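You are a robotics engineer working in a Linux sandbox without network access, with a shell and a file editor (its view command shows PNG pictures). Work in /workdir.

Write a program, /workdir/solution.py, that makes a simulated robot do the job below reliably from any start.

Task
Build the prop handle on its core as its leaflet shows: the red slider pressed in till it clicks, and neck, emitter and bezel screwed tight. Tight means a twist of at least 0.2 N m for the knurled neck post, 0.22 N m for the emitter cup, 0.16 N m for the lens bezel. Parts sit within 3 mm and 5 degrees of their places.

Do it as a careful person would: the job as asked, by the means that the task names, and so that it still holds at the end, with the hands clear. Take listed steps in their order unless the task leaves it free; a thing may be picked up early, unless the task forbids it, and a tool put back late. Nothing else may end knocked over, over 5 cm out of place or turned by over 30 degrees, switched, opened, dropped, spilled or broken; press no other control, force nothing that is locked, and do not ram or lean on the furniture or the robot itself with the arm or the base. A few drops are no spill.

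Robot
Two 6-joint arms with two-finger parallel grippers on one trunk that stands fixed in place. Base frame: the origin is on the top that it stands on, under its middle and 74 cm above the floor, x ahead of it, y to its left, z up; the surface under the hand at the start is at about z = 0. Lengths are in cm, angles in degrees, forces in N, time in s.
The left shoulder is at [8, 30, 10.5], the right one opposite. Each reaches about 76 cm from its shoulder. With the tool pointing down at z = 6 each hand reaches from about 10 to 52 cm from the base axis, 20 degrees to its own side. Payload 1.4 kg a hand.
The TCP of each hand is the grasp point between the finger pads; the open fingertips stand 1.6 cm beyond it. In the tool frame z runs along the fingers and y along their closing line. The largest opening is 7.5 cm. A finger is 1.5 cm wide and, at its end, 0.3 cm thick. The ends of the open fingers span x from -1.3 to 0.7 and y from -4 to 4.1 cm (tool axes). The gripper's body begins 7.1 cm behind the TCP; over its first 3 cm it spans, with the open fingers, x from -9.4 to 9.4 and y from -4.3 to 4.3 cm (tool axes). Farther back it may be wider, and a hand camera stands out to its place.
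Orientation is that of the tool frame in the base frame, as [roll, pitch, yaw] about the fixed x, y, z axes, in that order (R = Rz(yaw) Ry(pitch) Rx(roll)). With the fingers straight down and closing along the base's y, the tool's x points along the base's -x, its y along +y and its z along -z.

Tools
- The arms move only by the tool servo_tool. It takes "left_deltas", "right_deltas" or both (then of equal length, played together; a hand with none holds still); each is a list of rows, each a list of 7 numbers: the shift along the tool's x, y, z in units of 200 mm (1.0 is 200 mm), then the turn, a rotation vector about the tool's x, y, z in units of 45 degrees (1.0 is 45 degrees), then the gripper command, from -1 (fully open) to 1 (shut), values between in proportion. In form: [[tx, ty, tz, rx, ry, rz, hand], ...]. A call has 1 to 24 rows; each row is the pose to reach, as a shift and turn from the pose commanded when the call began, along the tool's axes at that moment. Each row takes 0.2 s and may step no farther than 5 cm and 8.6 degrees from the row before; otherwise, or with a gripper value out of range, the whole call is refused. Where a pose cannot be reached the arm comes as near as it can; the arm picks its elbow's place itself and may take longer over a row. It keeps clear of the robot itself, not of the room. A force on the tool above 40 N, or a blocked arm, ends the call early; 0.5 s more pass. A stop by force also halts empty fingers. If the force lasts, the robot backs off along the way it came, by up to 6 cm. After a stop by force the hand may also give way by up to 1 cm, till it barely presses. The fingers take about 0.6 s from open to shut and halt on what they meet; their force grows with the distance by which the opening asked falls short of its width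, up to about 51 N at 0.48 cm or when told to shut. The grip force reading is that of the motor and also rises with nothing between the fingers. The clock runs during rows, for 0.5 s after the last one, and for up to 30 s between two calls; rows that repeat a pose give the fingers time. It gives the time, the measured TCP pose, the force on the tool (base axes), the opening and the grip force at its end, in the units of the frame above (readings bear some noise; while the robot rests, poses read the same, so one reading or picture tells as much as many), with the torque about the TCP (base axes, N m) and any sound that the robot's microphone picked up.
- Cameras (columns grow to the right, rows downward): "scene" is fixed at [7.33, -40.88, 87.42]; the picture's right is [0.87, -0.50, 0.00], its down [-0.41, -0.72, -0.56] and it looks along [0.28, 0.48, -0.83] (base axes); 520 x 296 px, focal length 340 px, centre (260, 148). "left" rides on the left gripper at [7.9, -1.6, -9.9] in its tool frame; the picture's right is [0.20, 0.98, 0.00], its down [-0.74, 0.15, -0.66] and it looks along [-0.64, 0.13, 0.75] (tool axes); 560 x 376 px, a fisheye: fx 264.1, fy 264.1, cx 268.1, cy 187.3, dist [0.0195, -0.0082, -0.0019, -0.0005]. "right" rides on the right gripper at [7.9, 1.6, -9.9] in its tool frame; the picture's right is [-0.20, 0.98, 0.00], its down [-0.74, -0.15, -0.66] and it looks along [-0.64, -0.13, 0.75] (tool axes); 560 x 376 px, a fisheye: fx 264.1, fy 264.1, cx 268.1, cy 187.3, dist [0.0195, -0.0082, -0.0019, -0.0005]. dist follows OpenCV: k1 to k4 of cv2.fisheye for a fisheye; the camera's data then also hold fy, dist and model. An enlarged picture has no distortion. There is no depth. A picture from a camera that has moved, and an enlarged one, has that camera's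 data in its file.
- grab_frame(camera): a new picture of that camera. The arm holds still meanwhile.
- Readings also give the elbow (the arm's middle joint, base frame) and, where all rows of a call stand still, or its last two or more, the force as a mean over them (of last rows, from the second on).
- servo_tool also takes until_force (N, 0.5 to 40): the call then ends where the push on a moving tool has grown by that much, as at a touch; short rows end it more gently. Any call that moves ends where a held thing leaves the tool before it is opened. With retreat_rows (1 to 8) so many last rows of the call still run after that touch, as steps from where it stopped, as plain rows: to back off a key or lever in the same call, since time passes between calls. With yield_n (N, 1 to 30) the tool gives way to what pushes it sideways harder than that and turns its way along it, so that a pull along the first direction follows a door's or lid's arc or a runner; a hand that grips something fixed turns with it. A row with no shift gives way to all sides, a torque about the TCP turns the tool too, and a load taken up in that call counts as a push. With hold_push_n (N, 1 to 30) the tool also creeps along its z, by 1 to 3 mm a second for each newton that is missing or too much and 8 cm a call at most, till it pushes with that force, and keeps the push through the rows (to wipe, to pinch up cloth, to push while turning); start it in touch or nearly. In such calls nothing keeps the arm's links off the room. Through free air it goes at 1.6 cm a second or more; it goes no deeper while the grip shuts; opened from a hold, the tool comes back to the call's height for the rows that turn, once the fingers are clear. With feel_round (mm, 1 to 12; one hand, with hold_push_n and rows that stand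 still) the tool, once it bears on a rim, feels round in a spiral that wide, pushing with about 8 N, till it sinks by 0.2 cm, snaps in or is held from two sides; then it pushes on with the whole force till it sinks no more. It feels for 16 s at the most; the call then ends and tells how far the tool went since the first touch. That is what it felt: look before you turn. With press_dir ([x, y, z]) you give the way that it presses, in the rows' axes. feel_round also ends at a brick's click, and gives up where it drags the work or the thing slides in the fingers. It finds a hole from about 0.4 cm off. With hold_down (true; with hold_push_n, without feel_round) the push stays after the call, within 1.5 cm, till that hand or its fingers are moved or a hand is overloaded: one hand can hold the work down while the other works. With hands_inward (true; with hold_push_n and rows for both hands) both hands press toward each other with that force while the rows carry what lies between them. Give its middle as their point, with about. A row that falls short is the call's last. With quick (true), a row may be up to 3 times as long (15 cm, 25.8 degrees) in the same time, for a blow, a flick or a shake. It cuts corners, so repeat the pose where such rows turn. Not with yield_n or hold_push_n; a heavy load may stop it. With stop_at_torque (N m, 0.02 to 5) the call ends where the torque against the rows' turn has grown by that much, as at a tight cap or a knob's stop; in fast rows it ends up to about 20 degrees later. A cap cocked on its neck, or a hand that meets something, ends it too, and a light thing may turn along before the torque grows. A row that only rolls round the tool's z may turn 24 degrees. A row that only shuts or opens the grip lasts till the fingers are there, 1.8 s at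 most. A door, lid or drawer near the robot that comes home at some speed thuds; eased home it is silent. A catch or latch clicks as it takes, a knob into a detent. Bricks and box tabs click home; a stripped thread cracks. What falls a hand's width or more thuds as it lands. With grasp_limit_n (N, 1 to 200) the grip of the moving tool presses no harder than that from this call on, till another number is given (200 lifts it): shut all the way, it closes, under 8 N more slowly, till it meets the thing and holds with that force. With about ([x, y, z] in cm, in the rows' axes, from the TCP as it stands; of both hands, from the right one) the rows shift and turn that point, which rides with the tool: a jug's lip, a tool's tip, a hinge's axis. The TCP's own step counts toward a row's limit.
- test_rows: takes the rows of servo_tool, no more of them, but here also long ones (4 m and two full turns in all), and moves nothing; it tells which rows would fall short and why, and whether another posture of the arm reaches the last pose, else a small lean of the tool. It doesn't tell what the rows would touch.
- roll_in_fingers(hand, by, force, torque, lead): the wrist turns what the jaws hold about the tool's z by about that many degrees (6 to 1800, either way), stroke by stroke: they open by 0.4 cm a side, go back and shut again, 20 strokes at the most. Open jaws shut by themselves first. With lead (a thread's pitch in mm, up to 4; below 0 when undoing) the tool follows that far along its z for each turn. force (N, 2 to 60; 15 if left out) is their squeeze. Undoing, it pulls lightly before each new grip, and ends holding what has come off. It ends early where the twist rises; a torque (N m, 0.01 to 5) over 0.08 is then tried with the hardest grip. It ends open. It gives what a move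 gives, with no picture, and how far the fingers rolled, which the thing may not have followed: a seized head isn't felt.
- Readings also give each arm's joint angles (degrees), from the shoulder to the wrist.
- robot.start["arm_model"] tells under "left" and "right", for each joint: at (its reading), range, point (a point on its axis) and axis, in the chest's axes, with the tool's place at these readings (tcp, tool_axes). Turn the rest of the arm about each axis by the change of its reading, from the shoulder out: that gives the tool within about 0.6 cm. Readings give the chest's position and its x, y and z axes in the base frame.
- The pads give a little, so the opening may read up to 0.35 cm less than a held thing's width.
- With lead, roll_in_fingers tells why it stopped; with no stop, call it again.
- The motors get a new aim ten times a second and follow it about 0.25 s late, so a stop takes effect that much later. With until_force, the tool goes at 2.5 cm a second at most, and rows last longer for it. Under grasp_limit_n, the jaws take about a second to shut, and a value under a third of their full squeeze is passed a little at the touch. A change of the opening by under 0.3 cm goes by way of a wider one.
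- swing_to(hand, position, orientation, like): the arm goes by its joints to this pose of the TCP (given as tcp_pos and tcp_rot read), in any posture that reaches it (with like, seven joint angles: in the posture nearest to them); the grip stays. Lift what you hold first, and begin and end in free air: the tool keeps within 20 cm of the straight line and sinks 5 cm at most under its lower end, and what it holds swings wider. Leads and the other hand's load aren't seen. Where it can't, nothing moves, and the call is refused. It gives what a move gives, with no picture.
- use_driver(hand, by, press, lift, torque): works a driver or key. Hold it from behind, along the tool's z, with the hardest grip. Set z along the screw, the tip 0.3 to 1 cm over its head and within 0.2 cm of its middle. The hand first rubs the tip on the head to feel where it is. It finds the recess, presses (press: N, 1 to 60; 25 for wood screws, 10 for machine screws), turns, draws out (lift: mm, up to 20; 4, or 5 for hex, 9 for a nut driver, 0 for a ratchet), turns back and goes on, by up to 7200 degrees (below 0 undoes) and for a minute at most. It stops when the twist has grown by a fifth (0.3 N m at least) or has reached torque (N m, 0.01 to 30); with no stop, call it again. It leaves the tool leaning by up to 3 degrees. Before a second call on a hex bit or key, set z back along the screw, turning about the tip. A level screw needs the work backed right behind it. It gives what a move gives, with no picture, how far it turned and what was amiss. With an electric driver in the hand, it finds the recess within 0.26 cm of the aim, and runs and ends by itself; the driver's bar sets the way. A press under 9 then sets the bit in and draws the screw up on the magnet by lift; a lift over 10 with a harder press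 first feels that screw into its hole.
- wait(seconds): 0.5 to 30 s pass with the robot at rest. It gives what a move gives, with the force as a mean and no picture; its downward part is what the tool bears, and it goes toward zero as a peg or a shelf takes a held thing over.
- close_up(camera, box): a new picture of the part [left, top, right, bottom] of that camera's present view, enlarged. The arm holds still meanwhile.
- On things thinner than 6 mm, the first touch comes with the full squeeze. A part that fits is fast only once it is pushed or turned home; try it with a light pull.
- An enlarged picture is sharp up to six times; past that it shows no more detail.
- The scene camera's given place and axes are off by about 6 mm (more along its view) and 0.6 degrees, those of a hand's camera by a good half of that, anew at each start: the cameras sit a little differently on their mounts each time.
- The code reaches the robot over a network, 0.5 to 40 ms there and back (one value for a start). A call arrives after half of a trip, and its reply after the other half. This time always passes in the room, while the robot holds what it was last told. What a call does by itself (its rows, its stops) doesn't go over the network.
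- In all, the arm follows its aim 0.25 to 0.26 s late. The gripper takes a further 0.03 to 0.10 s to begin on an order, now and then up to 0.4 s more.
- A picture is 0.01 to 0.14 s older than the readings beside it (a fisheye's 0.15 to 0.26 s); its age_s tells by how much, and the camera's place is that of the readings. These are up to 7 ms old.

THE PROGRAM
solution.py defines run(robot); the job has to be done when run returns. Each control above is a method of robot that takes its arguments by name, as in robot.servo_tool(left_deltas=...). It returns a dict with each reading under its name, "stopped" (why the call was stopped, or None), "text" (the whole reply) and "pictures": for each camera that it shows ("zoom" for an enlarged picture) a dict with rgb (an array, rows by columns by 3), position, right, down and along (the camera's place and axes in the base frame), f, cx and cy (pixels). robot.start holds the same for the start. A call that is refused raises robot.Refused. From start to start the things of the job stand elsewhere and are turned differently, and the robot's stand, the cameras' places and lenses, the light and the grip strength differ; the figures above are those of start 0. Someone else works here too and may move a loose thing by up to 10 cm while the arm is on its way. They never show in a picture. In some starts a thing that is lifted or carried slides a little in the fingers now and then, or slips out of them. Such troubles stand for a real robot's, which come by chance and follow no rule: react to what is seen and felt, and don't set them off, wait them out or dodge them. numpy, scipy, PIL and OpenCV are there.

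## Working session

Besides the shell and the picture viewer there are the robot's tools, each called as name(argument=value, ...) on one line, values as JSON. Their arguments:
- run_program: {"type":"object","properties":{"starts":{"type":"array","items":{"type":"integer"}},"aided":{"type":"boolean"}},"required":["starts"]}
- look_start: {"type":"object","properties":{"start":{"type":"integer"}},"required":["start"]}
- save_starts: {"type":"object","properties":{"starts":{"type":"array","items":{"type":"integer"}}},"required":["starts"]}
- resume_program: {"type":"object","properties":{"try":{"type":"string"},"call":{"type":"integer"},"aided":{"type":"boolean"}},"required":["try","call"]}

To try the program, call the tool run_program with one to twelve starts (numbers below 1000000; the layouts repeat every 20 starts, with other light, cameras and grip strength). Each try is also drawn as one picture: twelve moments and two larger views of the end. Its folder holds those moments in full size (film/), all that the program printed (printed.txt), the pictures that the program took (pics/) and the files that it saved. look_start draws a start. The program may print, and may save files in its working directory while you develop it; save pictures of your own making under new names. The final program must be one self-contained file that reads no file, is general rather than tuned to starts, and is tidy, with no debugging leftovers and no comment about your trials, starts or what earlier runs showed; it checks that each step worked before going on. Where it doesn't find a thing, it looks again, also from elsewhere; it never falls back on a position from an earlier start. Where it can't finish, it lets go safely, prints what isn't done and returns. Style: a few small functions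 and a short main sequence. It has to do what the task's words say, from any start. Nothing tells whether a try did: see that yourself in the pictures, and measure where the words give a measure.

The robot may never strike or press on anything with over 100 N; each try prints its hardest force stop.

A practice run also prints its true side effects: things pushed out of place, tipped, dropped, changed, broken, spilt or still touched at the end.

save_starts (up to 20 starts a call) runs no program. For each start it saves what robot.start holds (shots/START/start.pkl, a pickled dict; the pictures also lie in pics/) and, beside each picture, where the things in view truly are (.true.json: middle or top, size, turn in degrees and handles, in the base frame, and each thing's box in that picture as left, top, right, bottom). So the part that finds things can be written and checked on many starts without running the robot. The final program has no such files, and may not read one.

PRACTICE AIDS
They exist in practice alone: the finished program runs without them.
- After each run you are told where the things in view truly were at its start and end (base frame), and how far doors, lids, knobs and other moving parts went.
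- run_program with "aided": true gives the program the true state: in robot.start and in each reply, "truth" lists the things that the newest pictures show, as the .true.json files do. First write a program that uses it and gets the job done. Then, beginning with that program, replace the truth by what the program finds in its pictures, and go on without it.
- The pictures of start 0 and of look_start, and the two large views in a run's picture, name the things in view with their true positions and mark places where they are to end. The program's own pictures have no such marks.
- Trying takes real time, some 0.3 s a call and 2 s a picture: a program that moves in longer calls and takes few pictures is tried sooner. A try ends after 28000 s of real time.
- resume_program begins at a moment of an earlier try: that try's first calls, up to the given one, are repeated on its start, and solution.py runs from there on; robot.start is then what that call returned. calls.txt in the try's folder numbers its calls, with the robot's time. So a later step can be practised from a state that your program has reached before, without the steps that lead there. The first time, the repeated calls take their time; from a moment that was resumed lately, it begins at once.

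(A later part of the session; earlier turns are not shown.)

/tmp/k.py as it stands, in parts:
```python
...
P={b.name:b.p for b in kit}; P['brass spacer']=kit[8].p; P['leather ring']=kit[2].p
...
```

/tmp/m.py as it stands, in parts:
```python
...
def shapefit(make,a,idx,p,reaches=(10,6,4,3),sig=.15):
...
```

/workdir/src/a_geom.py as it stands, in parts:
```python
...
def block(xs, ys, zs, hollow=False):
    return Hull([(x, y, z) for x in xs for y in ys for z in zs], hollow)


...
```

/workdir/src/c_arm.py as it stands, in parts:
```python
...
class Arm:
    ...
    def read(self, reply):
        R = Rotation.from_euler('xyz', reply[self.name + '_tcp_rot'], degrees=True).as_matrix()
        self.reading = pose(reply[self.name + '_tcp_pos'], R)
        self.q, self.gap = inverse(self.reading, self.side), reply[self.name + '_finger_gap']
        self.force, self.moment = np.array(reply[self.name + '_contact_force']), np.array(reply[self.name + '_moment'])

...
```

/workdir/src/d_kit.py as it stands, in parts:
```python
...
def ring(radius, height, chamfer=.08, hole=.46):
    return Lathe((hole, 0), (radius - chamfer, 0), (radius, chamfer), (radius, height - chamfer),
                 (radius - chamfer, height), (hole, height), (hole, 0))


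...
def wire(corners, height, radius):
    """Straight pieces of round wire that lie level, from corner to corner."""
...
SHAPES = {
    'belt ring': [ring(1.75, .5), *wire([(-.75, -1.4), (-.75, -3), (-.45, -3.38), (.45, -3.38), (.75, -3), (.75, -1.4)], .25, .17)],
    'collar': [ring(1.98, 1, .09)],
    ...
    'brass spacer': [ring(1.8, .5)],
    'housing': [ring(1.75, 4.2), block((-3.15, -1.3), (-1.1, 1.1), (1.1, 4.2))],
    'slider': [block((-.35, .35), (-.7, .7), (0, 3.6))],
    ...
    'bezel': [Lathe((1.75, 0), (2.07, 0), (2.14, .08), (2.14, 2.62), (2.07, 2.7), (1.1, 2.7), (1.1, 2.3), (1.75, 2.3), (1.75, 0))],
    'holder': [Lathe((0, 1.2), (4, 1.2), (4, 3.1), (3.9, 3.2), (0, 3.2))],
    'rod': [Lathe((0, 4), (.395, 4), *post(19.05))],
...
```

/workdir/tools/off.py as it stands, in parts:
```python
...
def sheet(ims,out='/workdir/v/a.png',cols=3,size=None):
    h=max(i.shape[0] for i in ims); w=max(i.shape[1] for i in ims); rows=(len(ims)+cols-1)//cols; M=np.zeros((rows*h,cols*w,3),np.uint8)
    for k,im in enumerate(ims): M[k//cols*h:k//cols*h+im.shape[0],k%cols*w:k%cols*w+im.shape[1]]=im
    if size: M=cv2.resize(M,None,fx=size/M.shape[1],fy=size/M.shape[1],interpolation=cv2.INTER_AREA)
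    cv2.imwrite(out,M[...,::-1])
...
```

```bash
cd /workdir && cat tools/dbg.py tools/build.sh tools/off.py tools/fits.py exp/common.py exp/e1.py exp/e2.py; cat /tmp/m.py /tmp/k.py
```

```text
# ======== development hooks
import pickle, time, os
np.set_printoptions(precision=2,suppress=True,linewidth=200)
LOG=[]; NFIT=[0]; TAG=['']; NCALL=[0]
def draw(view,bodies,blockers=(),col=(255,0,255),im=None,scale=1):
    if im is None: im=cv2.resize(view.rgb,None,fx=scale,fy=scale,interpolation=cv2.INTER_CUBIC)
    for u in outline(view,bodies,blockers,5/scale)[1]: cv2.circle(im,tuple(np.round(((u+.5)*scale-.5)*16).astype(int)),10,col,-1,shift=4)
    return im
def slim(v):
    w=copy.copy(v); w.rgb=cv2.imencode('.png',v.rgb)[1]; w.tones=w.gradients=None; return w.__dict__
def bslim(bs): return [(b.name,b.T.copy()) for b in bs]
_init=Fit.__init__
def _fit(self,views,bodies,origin,C,blockers=(),*a,**k):
    t=time.process_time(); _init(self,views,bodies,origin,C,blockers,*a,**k)
    if OFFLINE: return
    os.makedirs('fits',exist_ok=True); n=NFIT[0]; NFIT[0]+=1
    ims=[draw(v,self.moved(self.x),blockers) for v in views]; h=max(i.shape[0] for i in ims)
    im=np.hstack([np.pad(i if i.shape[0]==296 else i[::-1,::-1],((0,h-i.shape[0]),(0,0),(0,0))) for i in ims])[...,::-1].copy()
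    name=bodies[0].name if len(bodies)==1 else f'{len(bodies)} bodies'
    cv2.putText(im,f'{n} c{NCALL[0]} {TAG[0]} {name} s={self.score:.2f}',(3,14),0,.5,(0,255,255),1); cv2.imwrite(f'fits/{n:03d}.jpg',im)
    pickle.dump(dict(views=[slim(v) for v in views],bodies=bslim(bodies),origin=origin,C=C,blockers=bslim(blockers),x=self.x,score=self.score),open(f'fits/{n:03d}.pkl','wb'))
    TRACE(f'fit {n} {name} s={self.score:.2f} x={self.x[:3]} {np.degrees(self.x[3:])} cpu {time.process_time()-t:.1f}')
Fit.__init__=_fit
OFFLINE=False
def TRACE(*a):
    with open('trace.txt','a') as f: print(f'[{NCALL[0]}]',*a,file=f)
def say(*a): print(*a); TRACE(*a)
class Spy:
    def __init__(s,robot): s.robot=robot; s.start=robot.start; s.Refused=robot.Refused; s.last=robot.start; s.truth={}
    def __getattr__(s,k):
        f=getattr(s.robot,k)
        def g(**kw):
            NCALL[0]+=1; r=f(**kw)
            if r.get('truth'): s.truth=r['truth']
            if 'time' in r and 'left_tcp_pos' in r:
                s.last=r; n='left' if 'left_deltas' in kw or kw.get('hand')=='left' else 'right'
                extra=[l for l in r['text'].split('\n') if not l.startswith(('left_','right_','time','chest')) and 'joints allow' not in l]
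                TRACE(k,n[0],len(kw.get(n+'_deltas',())),{a:b for a,b in kw.items() if 'deltas' not in a} or '','t',r['time'],'p',r[n+'_tcp_pos'],'F',r[n+'_contact_force'],'M',r[n+'_moment'],'gap',r[n+'_finger_gap'],r[n+'_finger_force'],'|',r['stopped'] or '',' '.join(extra)[:400])
            return r
        return g
def save(): pickle.dump(LOG,open('log.pkl','wb'))
#!/bin/bash
# usage: build.sh [experiment.py]
cd /workdir; cat src/*.py tools/dbg.py > tools/lib.py; cat tools/lib.py $1 > solution.py; python3 -m py_compile solution.py
import sys,glob; sys.path.insert(0,'/workdir/tools')
import lib; from lib import *; lib.OFFLINE=True
def fat(d):
    v=View.__new__(View); v.__dict__.update(d); v.rgb=cv2.imdecode(d['rgb'],1); v.tones=np.sqrt(v.rgb.astype(np.float32)/255+.02); v.gradients=v.slopes(v.tones,.8 if v.dist is not None else 1.2); return v
def load(d): return pickle.load(open(f'/workdir/runs/{d}/log.pkl','rb'))
def sheet(ims,out='/workdir/v/a.png',cols=3,size=None):
    h=max(i.shape[0] for i in ims); w=max(i.shape[1] for i in ims); rows=(len(ims)+cols-1)//cols; M=np.zeros((rows*h,cols*w,3),np.uint8)
    for k,im in enumerate(ims): M[k//cols*h:k//cols*h+im.shape[0],k%cols*w:k%cols*w+im.shape[1]]=im
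    if size: M=cv2.resize(M,None,fx=size/M.shape[1],fy=size/M.shape[1],interpolation=cv2.INTER_AREA)
    cv2.imwrite(out,M[...,::-1])
def flip(im): return im[::-1,::-1].copy()
def bright(im,g=.6): return (255*(im/255.)**g).astype(np.uint8)
import sys,cv2,numpy as np
# fits.py run n1 n2 ...  -> v/a.png
d=sys.argv[1]; ims=[cv2.imread(f'/workdir/runs/{d}/fits/{int(n):03d}.jpg') for n in sys.argv[2:]]
W=1680; rows=[[]]
for im in ims:
    if sum(i.shape[1] for i in rows[-1])+im.shape[1]>W: rows.append([])
    rows[-1].append(im)
out=[]
for r in rows:
    h=max(i.shape[0] for i in r); x=np.hstack([np.pad(i,((0,h-i.shape[0]),(0,0),(0,0))) for i in r]); out.append(x)
w=max(o.shape[1] for o in out)
cv2.imwrite('/workdir/v/a.png',np.vstack([np.pad(o,((0,0),(0,w-o.shape[1]),(0,0))) for o in out]))
PAD=1.1
def cal(A,kit,K):
    s=A.side
    A.follow([pose([30,28*s,14],leaning(0,30))],rest=3); A.find_fingers()
    for x,y,z,h,l in [(4,20,10,0,0),(2,17,9,-45,15),(-4,22,8,10,35),(-5,26,17,-20,20),(0,14,21,-45,40),(-2,24,10,-60,35)]:
        T=pose([K[0]+x,K[1]+y*s-(2 if s<0 else 0),z],leaning(h*s,l))
        if A.room(T)<2: say('skip',T[:3,3]); continue
        A.follow([T],rest=3); A.register(A.look(),kit,A.fingers())
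def grasp(part,h,heading,lean): return pose(part.p+h*UP,leaning(heading,lean))@pose((0,0,-PAD))
def pick(A,part,h,heading,lean,width,others,force=200):
    G=grasp(part,h,heading,lean); A.opening=min(OPEN,width+2)
    A.follow([raised(G,7),raised(G,3)],rest=3); A.register(A.look(),others+[part],A.fingers())
    A.follow([G],step=2,rest=2); hold=inv(A.T)@part.T
    A.grip(0,grasp_limit_n=force); A.servo([A.commanded]*2,grasp_limit_n=force)
    A.follow([raised(G,3)],step=1.5); return hold
def measure(A,B,part,hold,stack,point,radius=3.5):
    held=part.at(A.T@hold); F=A.fingers()+B.fingers(); views=[]
    for arm in (A,B):
        v=arm.look(point,radius); arm.register(v,stack,F+[held],enough=.25); views.append(v)
    R=A.T[:3,:3]; C=spread([.2,.1,.2],[1.5,2,1.5]); Q=np.kron(np.eye(2),R)
    fit=Fit(views,[held],apply(A.T,[0,0,PAD]),Q@C@Q.T,F+stack)
    return inv(A.T)@fit.motion@held.T
def truth(robot,name,near):
    ts=robot.truth; ts=ts['things'] if isinstance(ts,dict) and 'things' in ts else ts
    ts=[t for t in ts if name in t['name']]
    if ts: t=min(ts,key=lambda t:np.linalg.norm(np.array(t['centre'])-near)); return (t['centre'],t['yaw'],t['tilt'])
def align(A,B,part,hold,stack,goal,point,robot,name):
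    for k in range(3):
        A.follow([goal@inv(hold)],step=3,rest=3)
        hold=measure(A,B,part,hold,stack,point); x=twist_between(goal,A.T@hold)
        say(part.name,'off',x[:3],np.degrees(x[3:]),truth(robot,name,point))
        if np.abs(x[:2]).max()<.06 and np.abs(np.degrees(x[3:5])).max()<1: break
    return hold
def run(robot):
    robot=Spy(robot); K=(34.3,4); kit=kit_at(*K); L,R=Arm(robot,'left'),Arm(robot,'right')
    cal(L,kit,K); cal(R,kit,K); core=kit[-1].p; stack=kit[-2:]; rest=kit[:-2]
    R.follow([pose(core+[-12,-11,21],leaning(45,58))],rest=3)
    for z in (17.5,12,4): LOG.append(dict(tag='rod',view=slim(R.look(core+z*UP,2.5+2*(z==4)))))
    top=3.9
    for i,name,h,w,H,hd in ((0,'belt',.25,3.3,.5,-72),(1,'collar',.4,3.8,1,-54),(2,'leather',.6,3.3,1.6,-54),(8,'brass',.25,3.4,.5,-54)):
        part=kit[i]; rest.remove(part); TAG[0]=name
        hold=pick(L,part,h,hd,40,w,rest+stack); say('gap',L.gap)
        goal=pose(core+19.7*UP); L.follow([pose([*(L.T[:2,3]*.7+[core[0]*.3,core[1]*.3+2]),21],leaning(hd,40)),raised(goal,1)@inv(hold)])
        hold=align(L,R,part,hold,stack,goal,core+19.3*UP,robot,name)
        LOG.append(dict(tag=name,T=L.T@hold,view=slim(R.look(core+19.7*UP,2.5))))
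        r=L.follow([pose(core+17.5*UP)@inv(hold)],step=.4,until_force=6); say('down',r['stopped'],(L.T@hold)[:3,3],L.force)
        if r['stopped']: break
        r=L.follow([pose(core+max(top,10.5)*UP)@inv(hold)],step=1,until_force=10); say('down',r['stopped'],(L.T@hold)[:3,3],L.force)
        v=R.look(core+14*UP,7); LOG.append(dict(tag='low',view=slim(v)))
        r=L.grip(w+1.5); L.follow([L.target@pose((0,0,-3.5)),pose([core[0]-5,core[1]+9,15],leaning(hd,40))],rest=2)
        v=R.look(core+5*UP,4); LOG.append(dict(tag='stack',view=slim(v))); say(truth(robot,name,core))
        stack.append(part.at(pose(core+top*UP))); top+=H
    save()
def run(robot):
    robot=Spy(robot); K=(34.3,4); kit=kit_at(*K); L,R=Arm(robot,'left'),Arm(robot,'right')
    cal(L,kit,K); cal(R,kit,K); core=kit[-1].p
    P={b.name:b.p+[0,0,b.shapes[0].top/2] for b in kit[:-2]}; P['brass spacer']=kit[8].p+.25*UP; P['leather ring']=kit[2].p+.8*UP
    P.update(slider=np.array([42.1,-7,3.3]),lamp=np.array([51.5,-21.6,2.3]),lens=np.array([46.7,0,2.2]),bezel=np.array([19.3,-19.7,2.6]),holder=core+3*UP,rod=core+17.5*UP)
    rad=dict(housing=3.6,neck=3.4,holder=5,cup=2.8,bezel=3.8); rad['belt ring']=3.8
    def shots(A,T,names):
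        A.follow([pose([*A.T[:2,3],13],A.T[:3,:3]),pose([*T[:2,3],max(13,T[2,3])],T[:3,:3]),T],rest=3); v=A.look(); A.register(v,kit,A.fingers()); D=v.T@inv(A.T@A.model.seat()@A.mount); n=len(LOG); LOG.append(dict(tag='fish',view=slim(v),T=A.T))
        for k in names:
            z=A.look(P[k],rad.get(k,2.4)); z.T=D@z.T; LOG.append(dict(tag=k,view=slim(z),fish=n))
    shots(L,pose([23,22,6],leaning(-10,42)),['belt ring','brass spacer','leather ring','housing','collar','holder'])
    shots(L,pose([30,25,8.5],leaning(-70,42)),['belt ring','brass spacer','holder'])
    shots(L,pose([33,24,10],leaning(-10,0)),['belt ring','leather ring','housing','collar','brass spacer'])
    shots(L,pose([39,36,9],leaning(-60,35)),['collar','housing'])
    shots(L,pose([30,10,20],leaning(-50,45)),['rod'])
    L.follow([pose([30,25,16],leaning(-20,30))])
    shots(R,pose([24,-14,6.5],leaning(10,42)),['small fin','large fin','neck','cup','slider','medium fin','lens','holder'])
    shots(R,pose([44,-24,7],leaning(10,42)),['lamp'])
    shots(R,pose([43,-6,8],leaning(50,35)),['lens'])
    shots(R,pose([36,-27,6.5],leaning(40,42)),['cup','medium fin','neck','slider'])
    shots(R,pose([23,-29,6.5],leaning(80,42)),['bezel','copper ring'])
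    shots(R,pose([26,-20,10],leaning(40,0)),['bezel','copper ring','small fin'])
    shots(R,pose([43,-14,11],leaning(10,0)),['cup','slider','lamp','large fin','neck'])
    save()
import sys; sys.path.insert(0,'/tmp')
from k import *
from scipy.spatial import cKDTree
from scipy.optimize import least_squares
V={i:fat(e['view']) for i,e in enumerate(L)}
# re-register every fisheye with the new shapes, carry to the zooms
for i,e in enumerate(L):
    if e['tag']=='fish':
        F=[Body('f',finger(s),e['T']@pose((0,s*3.75,0))) for s in (-1,1)]; e['F']=F
        f=Fit([V[i]],kit,V[i].eye,spread(.15,.3),F); V[i].T=inv(f.motion)@V[i].T; print(round(f.score,2),end=' ')
    else: V[i].T=V[e['fish']].T; e['F']=L[e['fish']]['F']
print()
def shapefit(make,a,idx,p,reaches=(10,6,4,3),sig=.15):
    a=np.array(a,float); a0=a.copy(); D=np.zeros((len(idx),2))
    for reach in reaches:
        M=[]
        for k,i in enumerate(idx):
            _,u,n,_=outline(V[i],[Body('b',make(a),pose(p))],L[i]['F'],4); u=u+D[k]; d,w=nearest_edges(V[i],u,n,reach); M.append((u+n*d[:,None],n,w))
        def res(x):
            o=[]; b=[Body('b',make(x[:len(a)]),pose(p))]
            for k,(i,(q,n,w)) in enumerate(zip(idx,M)):
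                _,u,m,_=outline(V[i],b,(),1.5); u=u+x[len(a):].reshape(-1,2)[k]; j=cKDTree(np.c_[u,np.abs(m)*6]).query(np.c_[q,np.abs(n)*6])[1]
                o.append(((u[j]-q)*n).sum(1)*w)
            return np.concatenate(o+[(x[:len(a)]-a0)/sig,x[len(a):]/1.5])
        x=np.r_[a,D.ravel()]
        for it in range(3):
            r=res(x); J=np.stack([(res(x+h*e)-res(x-h*e))/2/h for e,h in zip(np.eye(len(x)),[.008]*len(a)+[.5]*D.size)],1); J[np.abs(J)>250]=0
            w=1/(1+(r/(reach/4))**2)**2; x=x-np.linalg.solve(J.T@(J*w[:,None])+np.eye(len(x))*.1,J.T@(w*r))
        a=x[:len(a)]; D=x[len(a):].reshape(-1,2)
    print(a.round(3).tolist(),D.round(1).tolist())
    ims=[]
    for k,i in enumerate(idx):
        v=copy.copy(V[i]); v.centre=v.centre+D[k]; ims.append(flip(draw(v,[Body('b',make(a),pose(p))],L[i]['F'],im=bright(v.rgb,.6))))
    return ims
if __name__=='__main__':
  ims=[]
  ims+=shapefit(lambda a:[ring(1.75,4.2),block((a[0],a[1]),(-a[2],a[2]),(a[3],a[4])),block((a[5],a[6]),(-a[7],a[7]),(a[4]-.01,a[4]+.01),True)],[-3.1,-1.5,1.1,1.1,4.1,-2.8,-2,.75],[14,19,4],P['housing'],(16,10,6,4,3))
  ims+=shapefit(lambda a:[ring(1.75,.5),*wire([(-a[0],-1.4),(-a[1],-a[2]),(-a[3],-a[4]),(a[3],-a[4]),(a[1],-a[2]),(a[0],-1.4)],.25,a[5])],[.75,.75,3,.45,3.38,.17],[12,8,1],P['belt ring'])
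  sheet(ims)
  shapefit(lambda a:[Lathe((0,4),(a[0],4),*post(a[1]))],[.395,19.05],[21],P['rod'])
  shapefit(lambda a:[Lathe((0,1.2),(a[0],1.2),(a[0],a[1]-a[2]),(a[0]-a[2],a[1]),(0,a[1]))],[4,3.2,.1],[6,10,30],P['holder'])
  shapefit(lambda a:[Lathe((0,0),(1.24,0),(1.3,.06),(1.3,a[0]),(2.1,a[1]),(2.1,a[2]-.08),(2.02,a[2]),(1.66,a[2]),(1.66,a[3]),(a[4],a[3]),(a[4],a[5]),(0,a[5]))],[.6,1.2,2.5,3.2,1.42,1.8],[48,36],P['cup'],(20,12,6,3))
  shapefit(lambda a:[Lathe((0,0),(.8,0),(.88,.1),(.88,a[0]),(1.335,a[0]),(1.335,a[1]),(a[2],a[1]),(a[2],a[3]),(.75,a[4]),(.4,a[5]),(0,2.05))],[.6,1.35,1.02,1.6,1.85,2],[34],P['lens'])
import sys; sys.path.insert(0,'tools')
from off import *
L=load('013_start0'); kit=kit_at(34.3,4)
P={b.name:b.p for b in kit}; P['brass spacer']=kit[8].p; P['leather ring']=kit[2].p
P.update(slider=np.array([42.1,-7,1.2]),lamp=np.array([51.5,-21.6,1.2]),lens=np.array([46.7,0,1.2]),bezel=np.array([19.3,-19.7,1.2]))
def rect(v,p,z0,z1,hw,s):
    d=unit((p-v.eye)*[1,1,0]); e=np.cross(d,UP); zz,xx=np.mgrid[z1:z0:-1/s,-hw:hw:1/s]
    u=v.project(p+xx[...,None]*e+zz[...,None]*UP).astype(np.float32); im=bright(cv2.remap(v.rgb,u[...,0],u[...,1],cv2.INTER_CUBIC),.65); g=im.copy()
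    for z in np.arange(np.ceil(z0*2)/2,z1,.5): cv2.line(g,(0,int((z1-z)*s)),(2000,int((z1-z)*s)),(255,0,0) if z%1==0 else (255,255,0),1); cv2.putText(im,f'{z:g}',(0,int((z1-z)*s)),0,.35,(255,255,255))
    for x in np.arange(-np.floor(hw*2)/2,hw,.5): cv2.line(g,(int((x+hw)*s),0),(int((x+hw)*s),2000),(255,0,0) if x%1==0 else (255,255,0),1)
    return (im*.7+g*.3).astype(np.uint8)
if __name__=='__main__':
  ims=[]
  for i,e in enumerate(L):
    if e['tag']!='fish':
        v=fat(e['view']); d=P[e['tag']]-v.eye; print(i,e['tag'],round(np.degrees(np.arcsin(-unit(d)[2]))),round(v.f/np.linalg.norm(d)),end='; ')
        im=flip(bright(cv2.resize(v.rgb,(210,210),interpolation=cv2.INTER_AREA),.7)); cv2.putText(im,str(i),(2,14),0,.5,(255,255,0)); ims.append(im)
  sheet(ims,cols=8)
```

View /workdir/v/leaflet.png

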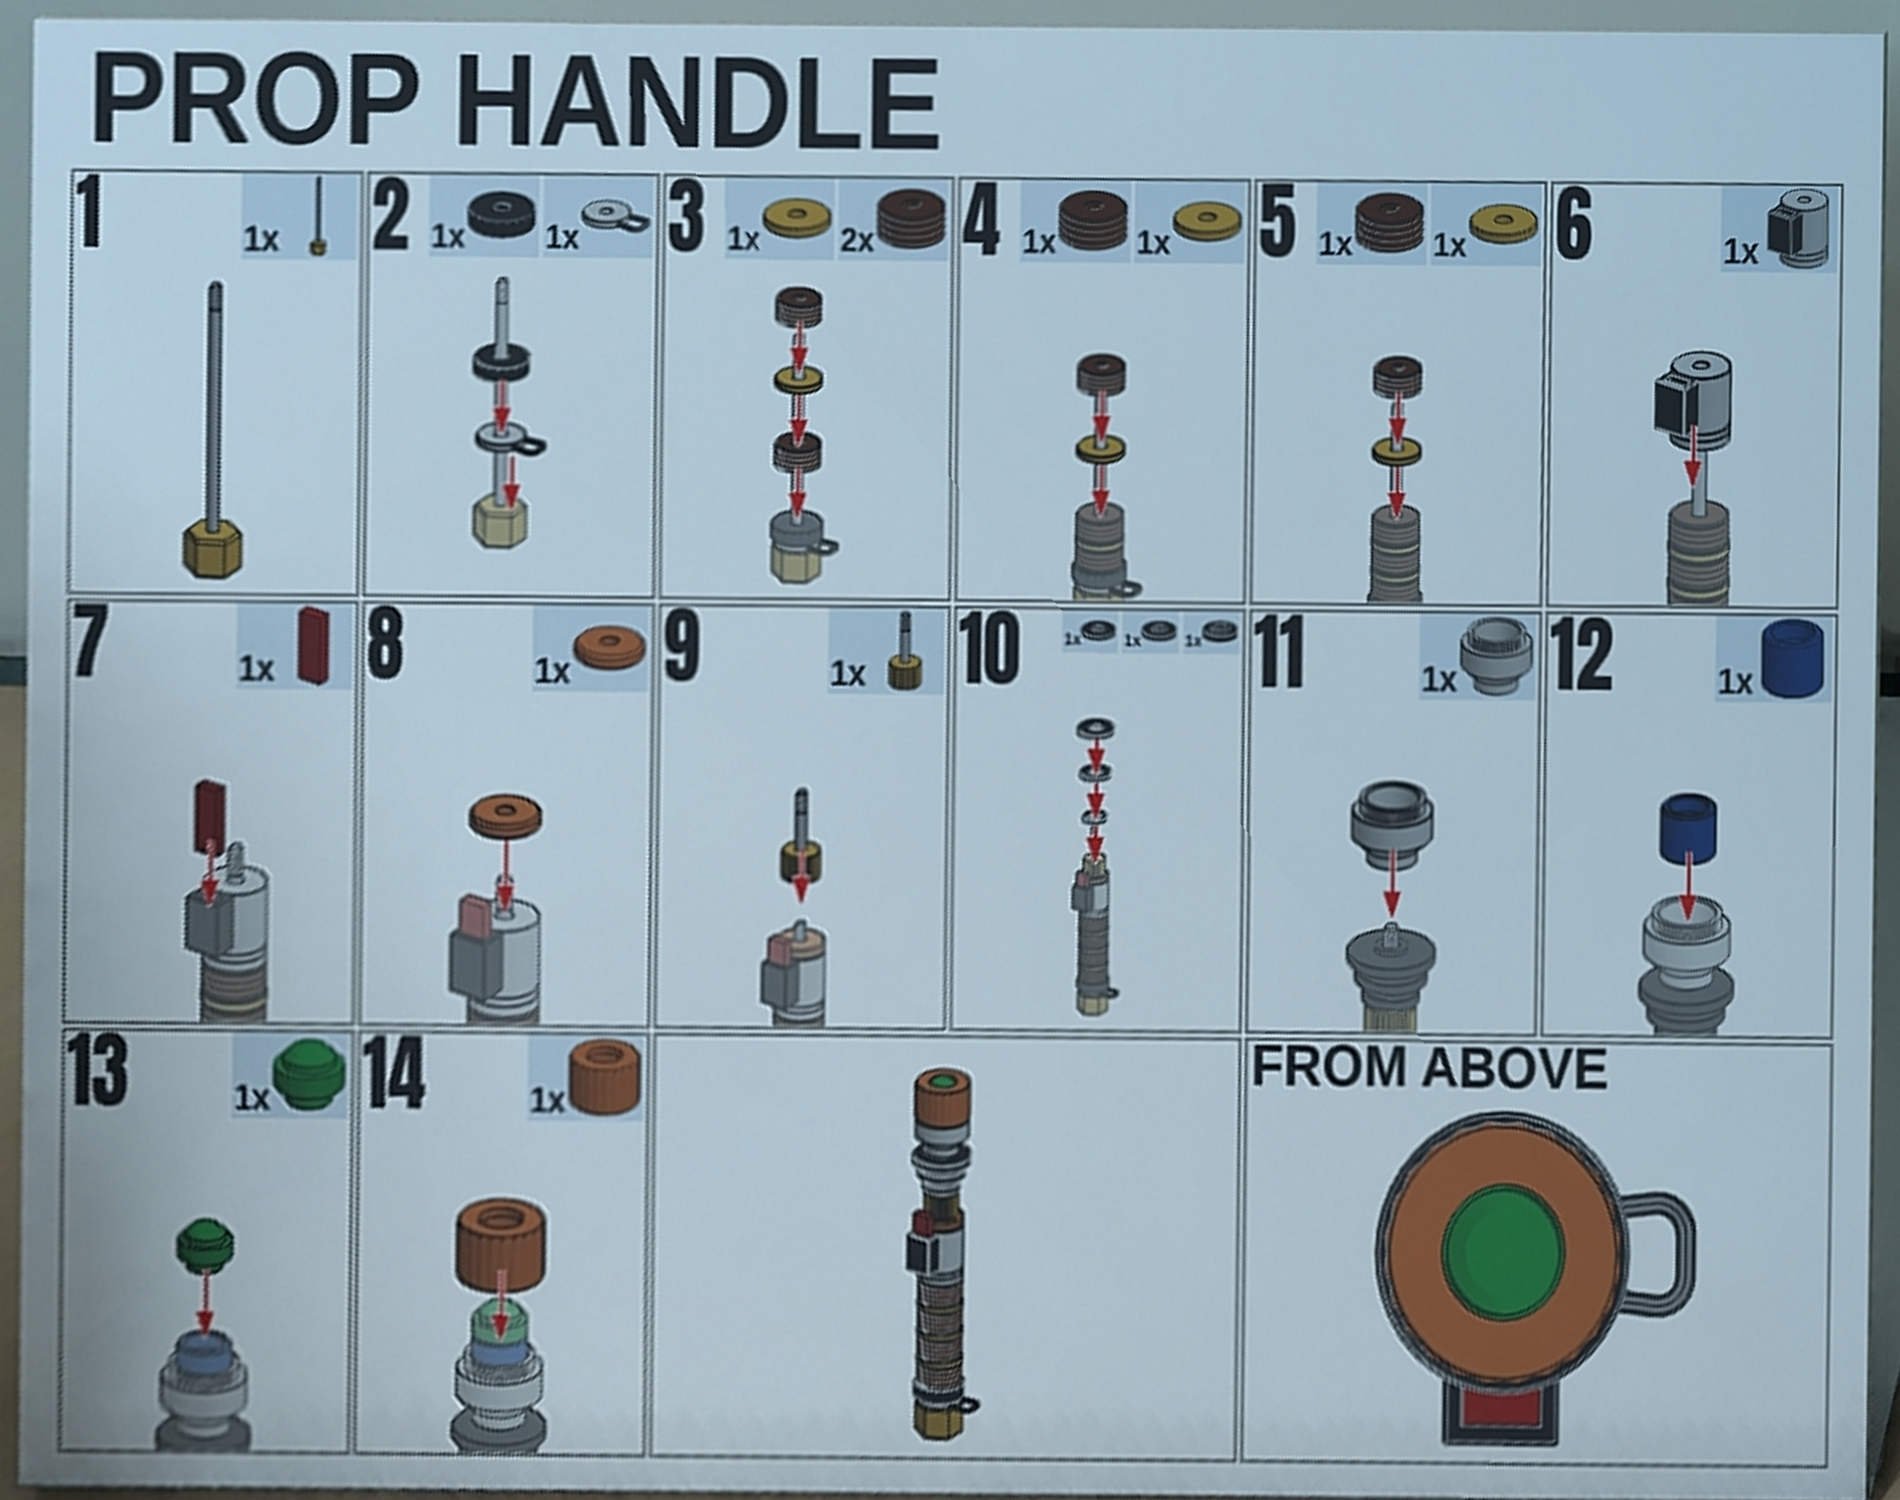

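View /workdir/start0/pics/000_scene.png

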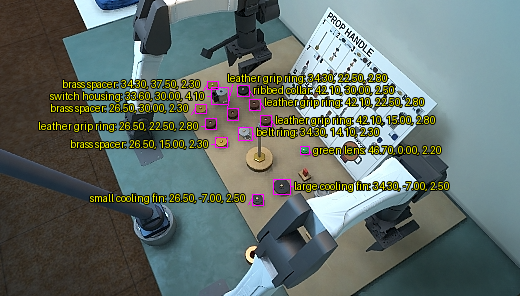

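```bash
cd /workdir && export OMP_NUM_THREADS=1 OPENBLAS_NUM_THREADS=1 && cat > /tmp/m2.py <<'E'
import sys; sys.path.insert(0,'/tmp')
from m import *
ims=[]
ims+=shapefit(lambda a:[ring(1.75,4.2),block((a[0],a[1]),(-a[2],a[2]),(a[3],a[4])),block((a[5],a[6]),(-a[7],a[7]),(a[4]-.01,a[4]+.01),True)],[-3.1,-1.5,1.1,1.5,4.2,-2.8,-2,.75],[14,19,4],P['housing'],(10,6,4,3))
sheet(ims)
E
python3 /tmp/m2.py; ls shots/0 shots/0/pics; cat shots/0/pics/*scene.true.json | head -c 2500
```

```text
0.64 0.63 0.68 0.69 0.69 0.65 0.64 0.64 0.68 0.68 0.7 0.75 
[-3.115, -1.502, 1.031, 1.441, 4.169, -2.835, -2.079, 0.754] [[1.2, 1.6], [-1.6, 1.6], [0.5, 1.8]]
shots/0:
pics
start.pkl

shots/0/pics:
000_left.json
000_left.png
000_left.true.json
000_right.json
000_right.png
000_right.true.json
000_scene.json
000_scene.png
000_scene.true.json
{"time_s": 0.0, "things": [{"name": "belt ring", "centre": [34.3, 14.1, 2.3], "size": [5.3, 3.3, 0.5], "yaw": -90.0, "tilt": 0, "foot_top_z": [2.0, 2.5], "box": [238, 127, 252, 140]}, {"name": "ribbed collar", "centre": [42.1, 30.0, 2.5], "size": [4.0, 3.8, 1.0], "yaw": -90.0, "tilt": 0, "foot_top_z": [2.0, 3.0], "box": [237, 85, 249, 96]}, {"name": "leather grip ring", "centre": [26.5, 22.5, 2.8], "size": [3.5, 3.3, 1.6], "yaw": -90.0, "tilt": 0, "foot_top_z": [2.0, 3.6], "box": [205, 118, 216, 129]}, {"name": "brass spacer", "centre": [34.3, 37.5, 2.3], "size": [3.6, 3.4, 0.5], "yaw": -90.0, "tilt": 0, "foot_top_z": [2.0, 2.5], "box": [207, 81, 218, 89]}, {"name": "leather grip ring", "centre": [42.1, 15.0, 2.8], "size": [3.5, 3.3, 1.6], "yaw": -90.0, "tilt": 0, "foot_top_z": [2.0, 3.6], "box": [260, 115, 271, 126]}, {"name": "brass spacer", "centre": [26.5, 30.0, 2.3], "size": [3.6, 3.4, 0.5], "yaw": -90.0, "tilt": 0, "foot_top_z": [2.0, 2.5], "box": [195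, 104, 206, 113]}, {"name": "leather grip ring", "centre": [34.3, 22.5, 2.8], "size": [3.5, 3.3, 1.6], "yaw": -90.0, "tilt": 0, "foot_top_z": [2.0, 3.6], "box": [227, 108, 238, 120]}, {"name": "brass spacer", "centre": [26.5, 15.0, 2.3], "size": [3.6, 3.4, 0.5], "yaw": -90.0, "tilt": 0, "foot_top_z": [2.0, 2.5], "box": [215, 137, 227, 147]}, {"name": "leather grip ring", "centre": [42.1, 22.5, 2.8], "size": [3.5, 3.3, 1.6], "yaw": -90.0, "tilt": 0, "foot_top_z": [2.0, 3.6], "box": [249, 99, 260, 110]}, {"name": "switch housing", "centre": [33.6, 30.0, 4.1], "size": [3.5, 4.8, 4.2], "yaw": -90.0, "tilt": 0, "foot_top_z": [2.0, 6.2], "box": [211, 87, 228, 104]}, {"name": "copper ring", "centre": [26.5, -22.6, 2.4], "size": [3.5, 3.3, 0.7], "yaw": -90.0, "tilt": 0, "foot_top_z": [2.0, 2.7]}, {"name": "small cooling fin", "centre": [26.5, -7.0, 2.5], "size": [3.0, 3.0, 1.0], "yaw": -90.0, "tilt": 0, "foot_top_z": [2.0, 3.0], "box": [252, 194, 263, 205]}, {"name": "medium cooling fin", "centre": [42.1, -22.6, 2.5], "size": [3.8, 3.8, 1.0], "yaw": -90.0, "tilt": 0, "foot_top_z": [2.0, 3.0]}, {"name": "large cooling fin", "centre": [34.3, -7.0, 2.5], "size": [4.6, 4.6, 1.0], "yaw": -90.0, "tilt": 0, "foot_top_z": [2.0, 3.0], "box": [273, 179, 290, 194]}, {"name": "lamp module", "centre": [51.5, -21.6, 2.4], "size": [2.7, 2.7, 2.3], "yaw": 124.0, "tilt": 0, "foot_top_z": [1.2, 3.5]}, {"name": "green lens", "centre": [46.7, 0.0, 2.2], "size": [2.7, 2.7, 2.0], "yaw": 127.0, "tilt": 0, "foot_top_z": [1.2, 3.3], "b
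```

```bash
cd /workdir && python3 - <<'E'
s=open('src/d_kit.py').read()
s=s.replace("wire([(-.75, -1.4), (-.75, -3), (-.45, -3.38), (.45, -3.38), (.75, -3), (.75, -1.4)], .25, .17)","wire([(-.71, -1.4), (-.83, -3), (-.47, -3.34), (.47, -3.34), (.83, -3), (.71, -1.4)], .25, .17)")
s=s.replace("block((-3.15, -1.3), (-1.1, 1.1), (1.1, 4.2))]","block((-3.12, -1.42), (-1.04, 1.04), (1.45, 4.18)),\n                block((-2.83, -2.08), (-.75, .75), (4.17, 4.19), hollow=True)]")
s=s.replace("(4, 3.1), (3.9, 3.2), (0, 3.2)","(4, 2.9), (3.8, 3.1), (0, 3.1)")
open('src/d_kit.py','w').write(s)
E
cat exp/common.py exp/e1.py > /tmp/x.py; tools/build.sh /tmp/x.py
```

```text
(no output)
```

run_program(starts=[0,4,5], aided=true)

```text
start 0: the program ran to its end; ended at 78 s after 73 calls; force stops 0; side effects: prop collar is still touched; picture: runs/014_start0/film.png
truly, at the start (base frame, cm): belt ring middle [34.3, 14.1, 2.3], turned -90.0 degrees; ribbed collar middle [42.1, 30.0, 2.5], turned -90.0 degrees; leather grip ring middle [26.5, 22.5, 2.8], turned -90.0 degrees; brass spacer middle [34.3, 37.5, 2.3], turned -90.0 degrees; leather grip ring middle [42.1, 15.0, 2.8], turned -90.0 degrees; brass spacer middle [26.5, 30.0, 2.3], turned -90.0 degrees; leather grip ring middle [34.3, 22.5, 2.8], turned -90.0 degrees; brass spacer middle [26.5, 15.0, 2.3], turned -90.0 degrees; leather grip ring middle [42.1, 22.5, 2.8], turned -90.0 degrees; switch housing middle [33.6, 30.0, 4.1], turned -90.0 degrees; copper ring middle [26.5, -22.6, 2.4], turned -90.0 degrees; small cooling fin middle [26.5, -7.0, 2.5], turned -90.0 degrees; medium cooling fin middle [42.1, -22.6, 2.5], turned -90.0 degrees; large cooling fin middle [34.3, -7.0, 2.5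], turned -90.0 degrees; lamp module middle [51.5, -21.6, 2.4], turned 124.0 degrees; green lens middle [46.7, 0.0, 2.2], turned 127.0 degrees
truly, at the end (base frame, cm): belt ring middle [33.5, 3.2, 3.9], turned -92.0 degrees; ribbed collar middle [33.7, 4.1, 19.6], turned -90.0 degrees; leather grip ring middle [26.5, 22.5, 2.8], turned -90.0 degrees; brass spacer middle [34.3, 37.5, 2.3], turned -90.0 degrees; leather grip ring middle [42.1, 15.0, 2.8], turned -90.0 degrees; brass spacer middle [26.5, 30.0, 2.3], turned -90.0 degrees; leather grip ring middle [34.3, 22.5, 2.8], turned -90.0 degrees; brass spacer middle [26.5, 15.0, 2.3], turned -90.0 degrees; leather grip ring middle [42.1, 22.5, 2.8], turned -90.0 degrees; switch housing middle [33.6, 30.0, 4.1], turned -90.0 degrees; copper ring middle [26.5, -22.6, 2.4], turned -90.0 degrees; small cooling fin middle [26.5, -7.0, 2.5], turned -90.0 degrees; medium cooling fin middle [42.1, -22.6, 2.5], turned -90.0 degrees; large cooling fin middle [34.3, -7.0, 2.5], turned -90.0 degrees; lamp module middle [51.5, -21.6, 2.4], turned 124.0 degrees; green lens middle [46.7, 0.0, 2.2], turned 127.0 degrees
gap 3.37
belt ring off [-0.15 -0.36  0.16] [0.52 1.82 1.02] ([33.3, 2.9, 20.1], -90.0, 2)
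belt ring off [-0.23  0.18  0.17] [-0.13  1.12 -0.72] ([33.3, 3.2, 20.1], -91.0, 1)
belt ring off [ 0.23 -0.13  0.  ] [-0.11 -0.26 -0.8 ] ([33.6, 3.2, 20.0], -91.0, 0)
down None [33.54  3.99 17.55] [-0.9 -1.3  0.4]
down None [33.51  4.08 10.77] [-0.2 -0.5  0.9]
([33.5, 3.2, 3.9], -92.0, 0)
gap 3.7
collar off [0.07 0.07 0.12] [ 2.35  0.03 -0.02] ([33.7, 4.2, 20.3], -90.0, 1)
collar off [ 0.17  0.11 -0.08] [ 1.06 -0.85 -0.12] ([33.7, 4.2, 20.1], -90.0, 1)
collar off [ 0.24  0.01 -0.04] [-1.39  0.44 -0.12] ([33.6, 4.1, 20.2], -90.0, 2)
down stopped in row 5 (left hand): the force on the tool changed by as much as was asked; the commanded pose now lies on the row's line, as far along as the tool got [33.78  3.94 19.05] [-1.4  0.  -0.3]

start 4: the program ran to its end; ended at 124 s after 119 calls; force stops 0; side effects: prop spacer2 is still touched; picture: runs/014_start4/film.png
truly, at the start (base frame, cm): belt ring middle [34.3, 14.1, 2.3], turned -90.0 degrees; ribbed collar middle [42.1, 30.0, 2.5], turned -90.0 degrees; leather grip ring middle [26.5, 22.5, 2.8], turned -90.0 degrees; brass spacer middle [34.3, 37.5, 2.3], turned -90.0 degrees; leather grip ring middle [42.1, 15.0, 2.8], turned -90.0 degrees; brass spacer middle [26.5, 30.0, 2.3], turned -90.0 degrees; leather grip ring middle [34.3, 22.5, 2.8], turned -90.0 degrees; brass spacer middle [26.5, 15.0, 2.3], turned -90.0 degrees; leather grip ring middle [42.1, 22.5, 2.8], turned -90.0 degrees; switch housing middle [33.6, 30.0, 4.1], turned -90.0 degrees; copper ring middle [26.5, -22.6, 2.4], turned -90.0 degrees; small cooling fin middle [26.5, -7.0, 2.5], turned -90.0 degrees; medium cooling fin middle [42.1, -22.6, 2.5], turned -90.0 degrees; large cooling fin middle [34.3,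 -7.0, 2.5], turned -90.0 degrees; lamp module middle [40.9, -29.2, 2.4], turned 138.0 degrees; green lens middle [39.8, 0.7, 2.2], turned -56.0 degrees
truly, at the end (base frame, cm): belt ring middle [33.5, 3.1, 3.9], turned -89.0 degrees; ribbed collar middle [33.5, 4.0, 4.6], turned -89.0 degrees; leather grip ring middle [33.5, 4.0, 5.9], turned -90.0 degrees; brass spacer middle [34.3, 37.5, 2.3], turned -90.0 degrees; leather grip ring middle [42.1, 15.0, 2.8], turned -90.0 degrees; brass spacer middle [26.5, 30.0, 2.3], turned -90.0 degrees; leather grip ring middle [34.3, 22.5, 2.8], turned -90.0 degrees; brass spacer middle [33.8, 3.8, 19.4], turned -90.0 degrees; leather grip ring middle [42.1, 22.5, 2.8], turned -90.0 degrees; switch housing middle [33.6, 30.0, 4.1], turned -90.0 degrees; copper ring middle [26.5, -22.6, 2.4], turned -90.0 degrees; small cooling fin middle [26.5, -7.0, 2.5], turned -90.0 degrees; medium cooling fin middle [42.1, -22.6, 2.5], turned -90.0 degrees; large cooling fin middle [34.3, -7.0, 2.5], turned -90.0 degrees; lamp module middle [40.9, -29.2, 2.4], turned 138.0 degrees; green lens middle [39.8, 0.7, 2.2], turned -56.0 degrees
gap 3.36
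belt ring off [-0.14 -0.23  0.23] [ 0.91 -0.13  1.67] ([33.3, 3.0, 20.2], -90.0, 0)
belt ring off [-0.1  -0.09  0.13] [ 0.13 -0.05  0.4 ] ([33.3, 3.1, 20.1], -92.0, 1)
belt ring off [ 0.   -0.05  0.04] [0.02 0.03 0.18] ([33.4, 3.2, 20.0], -92.0, 1)
down None [33.54  4.02 17.46] [ 1.7 -0.9  0.8]
down None [33.5   4.08 10.67] [ 0.  -0.3  0.5]
([33.5, 3.1, 3.9], -90.0, 0)
gap 3.73
collar off [-0.05  0.19  0.2 ] [ 2.25 -0.   -0.22] ([33.5, 4.2, 20.4], -90.0, 0)
collar off [ 0.01  0.14 -0.15] [ 2.8  -0.54 -0.01] ([33.4, 4.0, 20.0], -90.0, 1)
collar off [-0.02  0.14 -0.12] [ 1.15 -0.61 -0.27] ([33.4, 4.1, 20.1], -90.0, 4)
down None [33.67  3.92 17.64] [-0.4  0.6  1.1]
down None [33.47  4.12 10.6 ] [ 0.1 -0.1  0.7]
([33.5, 3.9, 4.6], -90.0, 0)
gap 3.24
leather ring off [-0.01  0.09  0.06] [1.4  1.45 0.04] ([33.5, 4.1, 20.6], -90.0, 0)
leather ring off [ 0.15  0.01 -0.04] [ 0.39 -0.68 -0.15] ([33.6, 4.0, 20.5], -90.0, 2)
leather ring off [ 0.02 -0.05 -0.01] [ 0.13 -0.07 -0.2 ] ([33.4, 3.9, 20.5], -90.0, 1)
down None [33.48  4.16 17.46] [ 1.3 -0.4  1.9]
down None [33.48  4.13 10.68] [ 1.  -0.4 -0.7]
([33.5, 4.0, 5.9], -90.0, 0)
gap 3.33
brass spacer off [ 0.26  0.04 -0.08] [ 0.92 -0.32 -0.12] ([33.6, 4.4, 19.9], -90.0, 0)
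brass spacer off [-0.15  0.29 -0.15] [-0.44  0.36 -0.22] ([33.2, 4.5, 19.8], -90.0, 1)
brass spacer off [ 0.08  0.16 -0.12] [ 0.66 -0.2  -0.06] ([33.4, 4.4, 19.9], -90.0, 1)
down stopped in row 5 (left hand): the force on the tool changed by as much as was asked; the commanded pose now lies on the row's line, as far along as the tool got [34.    3.67 19.12] [-1.1  0.9 -2.2]

start 5: the program ran to its end; ended at 56 s after 50 calls; force stops 0; side effects: prop belt ring is still touched; picture: runs/014_start5/film.png
truly, at the start (base frame, cm): belt ring middle [34.3, 14.1, 2.3], turned -90.0 degrees; ribbed collar middle [42.1, 30.0, 2.5], turned -90.0 degrees; leather grip ring middle [26.5, 22.5, 2.8], turned -90.0 degrees; brass spacer middle [34.3, 37.5, 2.3], turned -90.0 degrees; leather grip ring middle [42.1, 15.0, 2.8], turned -90.0 degrees; brass spacer middle [26.5, 30.0, 2.3], turned -90.0 degrees; leather grip ring middle [34.3, 22.5, 2.8], turned -90.0 degrees; brass spacer middle [26.5, 15.0, 2.3], turned -90.0 degrees; leather grip ring middle [42.1, 22.5, 2.8], turned -90.0 degrees; switch housing middle [33.6, 30.0, 4.1], turned -90.0 degrees; copper ring middle [26.5, -22.6, 2.4], turned -90.0 degrees; small cooling fin middle [26.5, -7.0, 2.5], turned -90.0 degrees; medium cooling fin middle [42.1, -22.6, 2.5], turned -90.0 degrees; large cooling fin middle [34.3, -7.0, 2.5], turned -90.0 degrees; lamp module middle [35.0, -28.9, 2.4], turned -126.0 degrees; green lens middle [18.4, -19.1, 1.0], turned 48.0 degrees
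truly, at the end (base frame, cm): belt ring middle [33.8, 2.9, 19.5], turned -92.0 degrees; ribbed collar middle [42.1, 30.0, 2.5], turned -90.0 degrees; leather grip ring middle [26.5, 22.5, 2.8], turned -90.0 degrees; brass spacer middle [34.3, 37.5, 2.3], turned -90.0 degrees; leather grip ring middle [42.1, 15.0, 2.8], turned -90.0 degrees; brass spacer middle [26.5, 30.0, 2.3], turned -90.0 degrees; leather grip ring middle [34.3, 22.5, 2.8], turned -90.0 degrees; brass spacer middle [26.5, 15.0, 2.3], turned -90.0 degrees; leather grip ring middle [42.1, 22.5, 2.8], turned -90.0 degrees; switch housing middle [33.6, 30.0, 4.1], turned -90.0 degrees; copper ring middle [26.5, -22.6, 2.4], turned -90.0 degrees; small cooling fin middle [26.5, -7.0, 2.5], turned -90.0 degrees; medium cooling fin middle [42.1, -22.6, 2.5], turned -90.0 degrees; large cooling fin middle [34.3, -7.0, 2.5], turned -90.0 degrees; lamp module middle [35.0, -28.9, 2.4], turned -126.0 degrees; switch slider middle [42.1, -7.0, 3.0], turned -90.0 degrees
gap 3.38
belt ring off [-0.19 -0.07  0.  ] [ 1.24  1.2  -0.98] ([33.3, 3.1, 20.0], -90.0, 1)
belt ring off [-0.1  -0.08 -0.03] [-0.31  0.17  3.03] ([33.3, 3.1, 20.0], -89.0, 1)
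belt ring off [-0.05  0.21  0.09] [ 0.35 -0.17  0.84] ([33.4, 3.3, 20.1], -92.0, 1)
down stopped in row 5 (left hand): the force on the tool changed by as much as was asked; the commanded pose now lies on the row's line, as far along as the tool got [33.82  3.82 19.23] [-1.5  0.9 -1.6]
```

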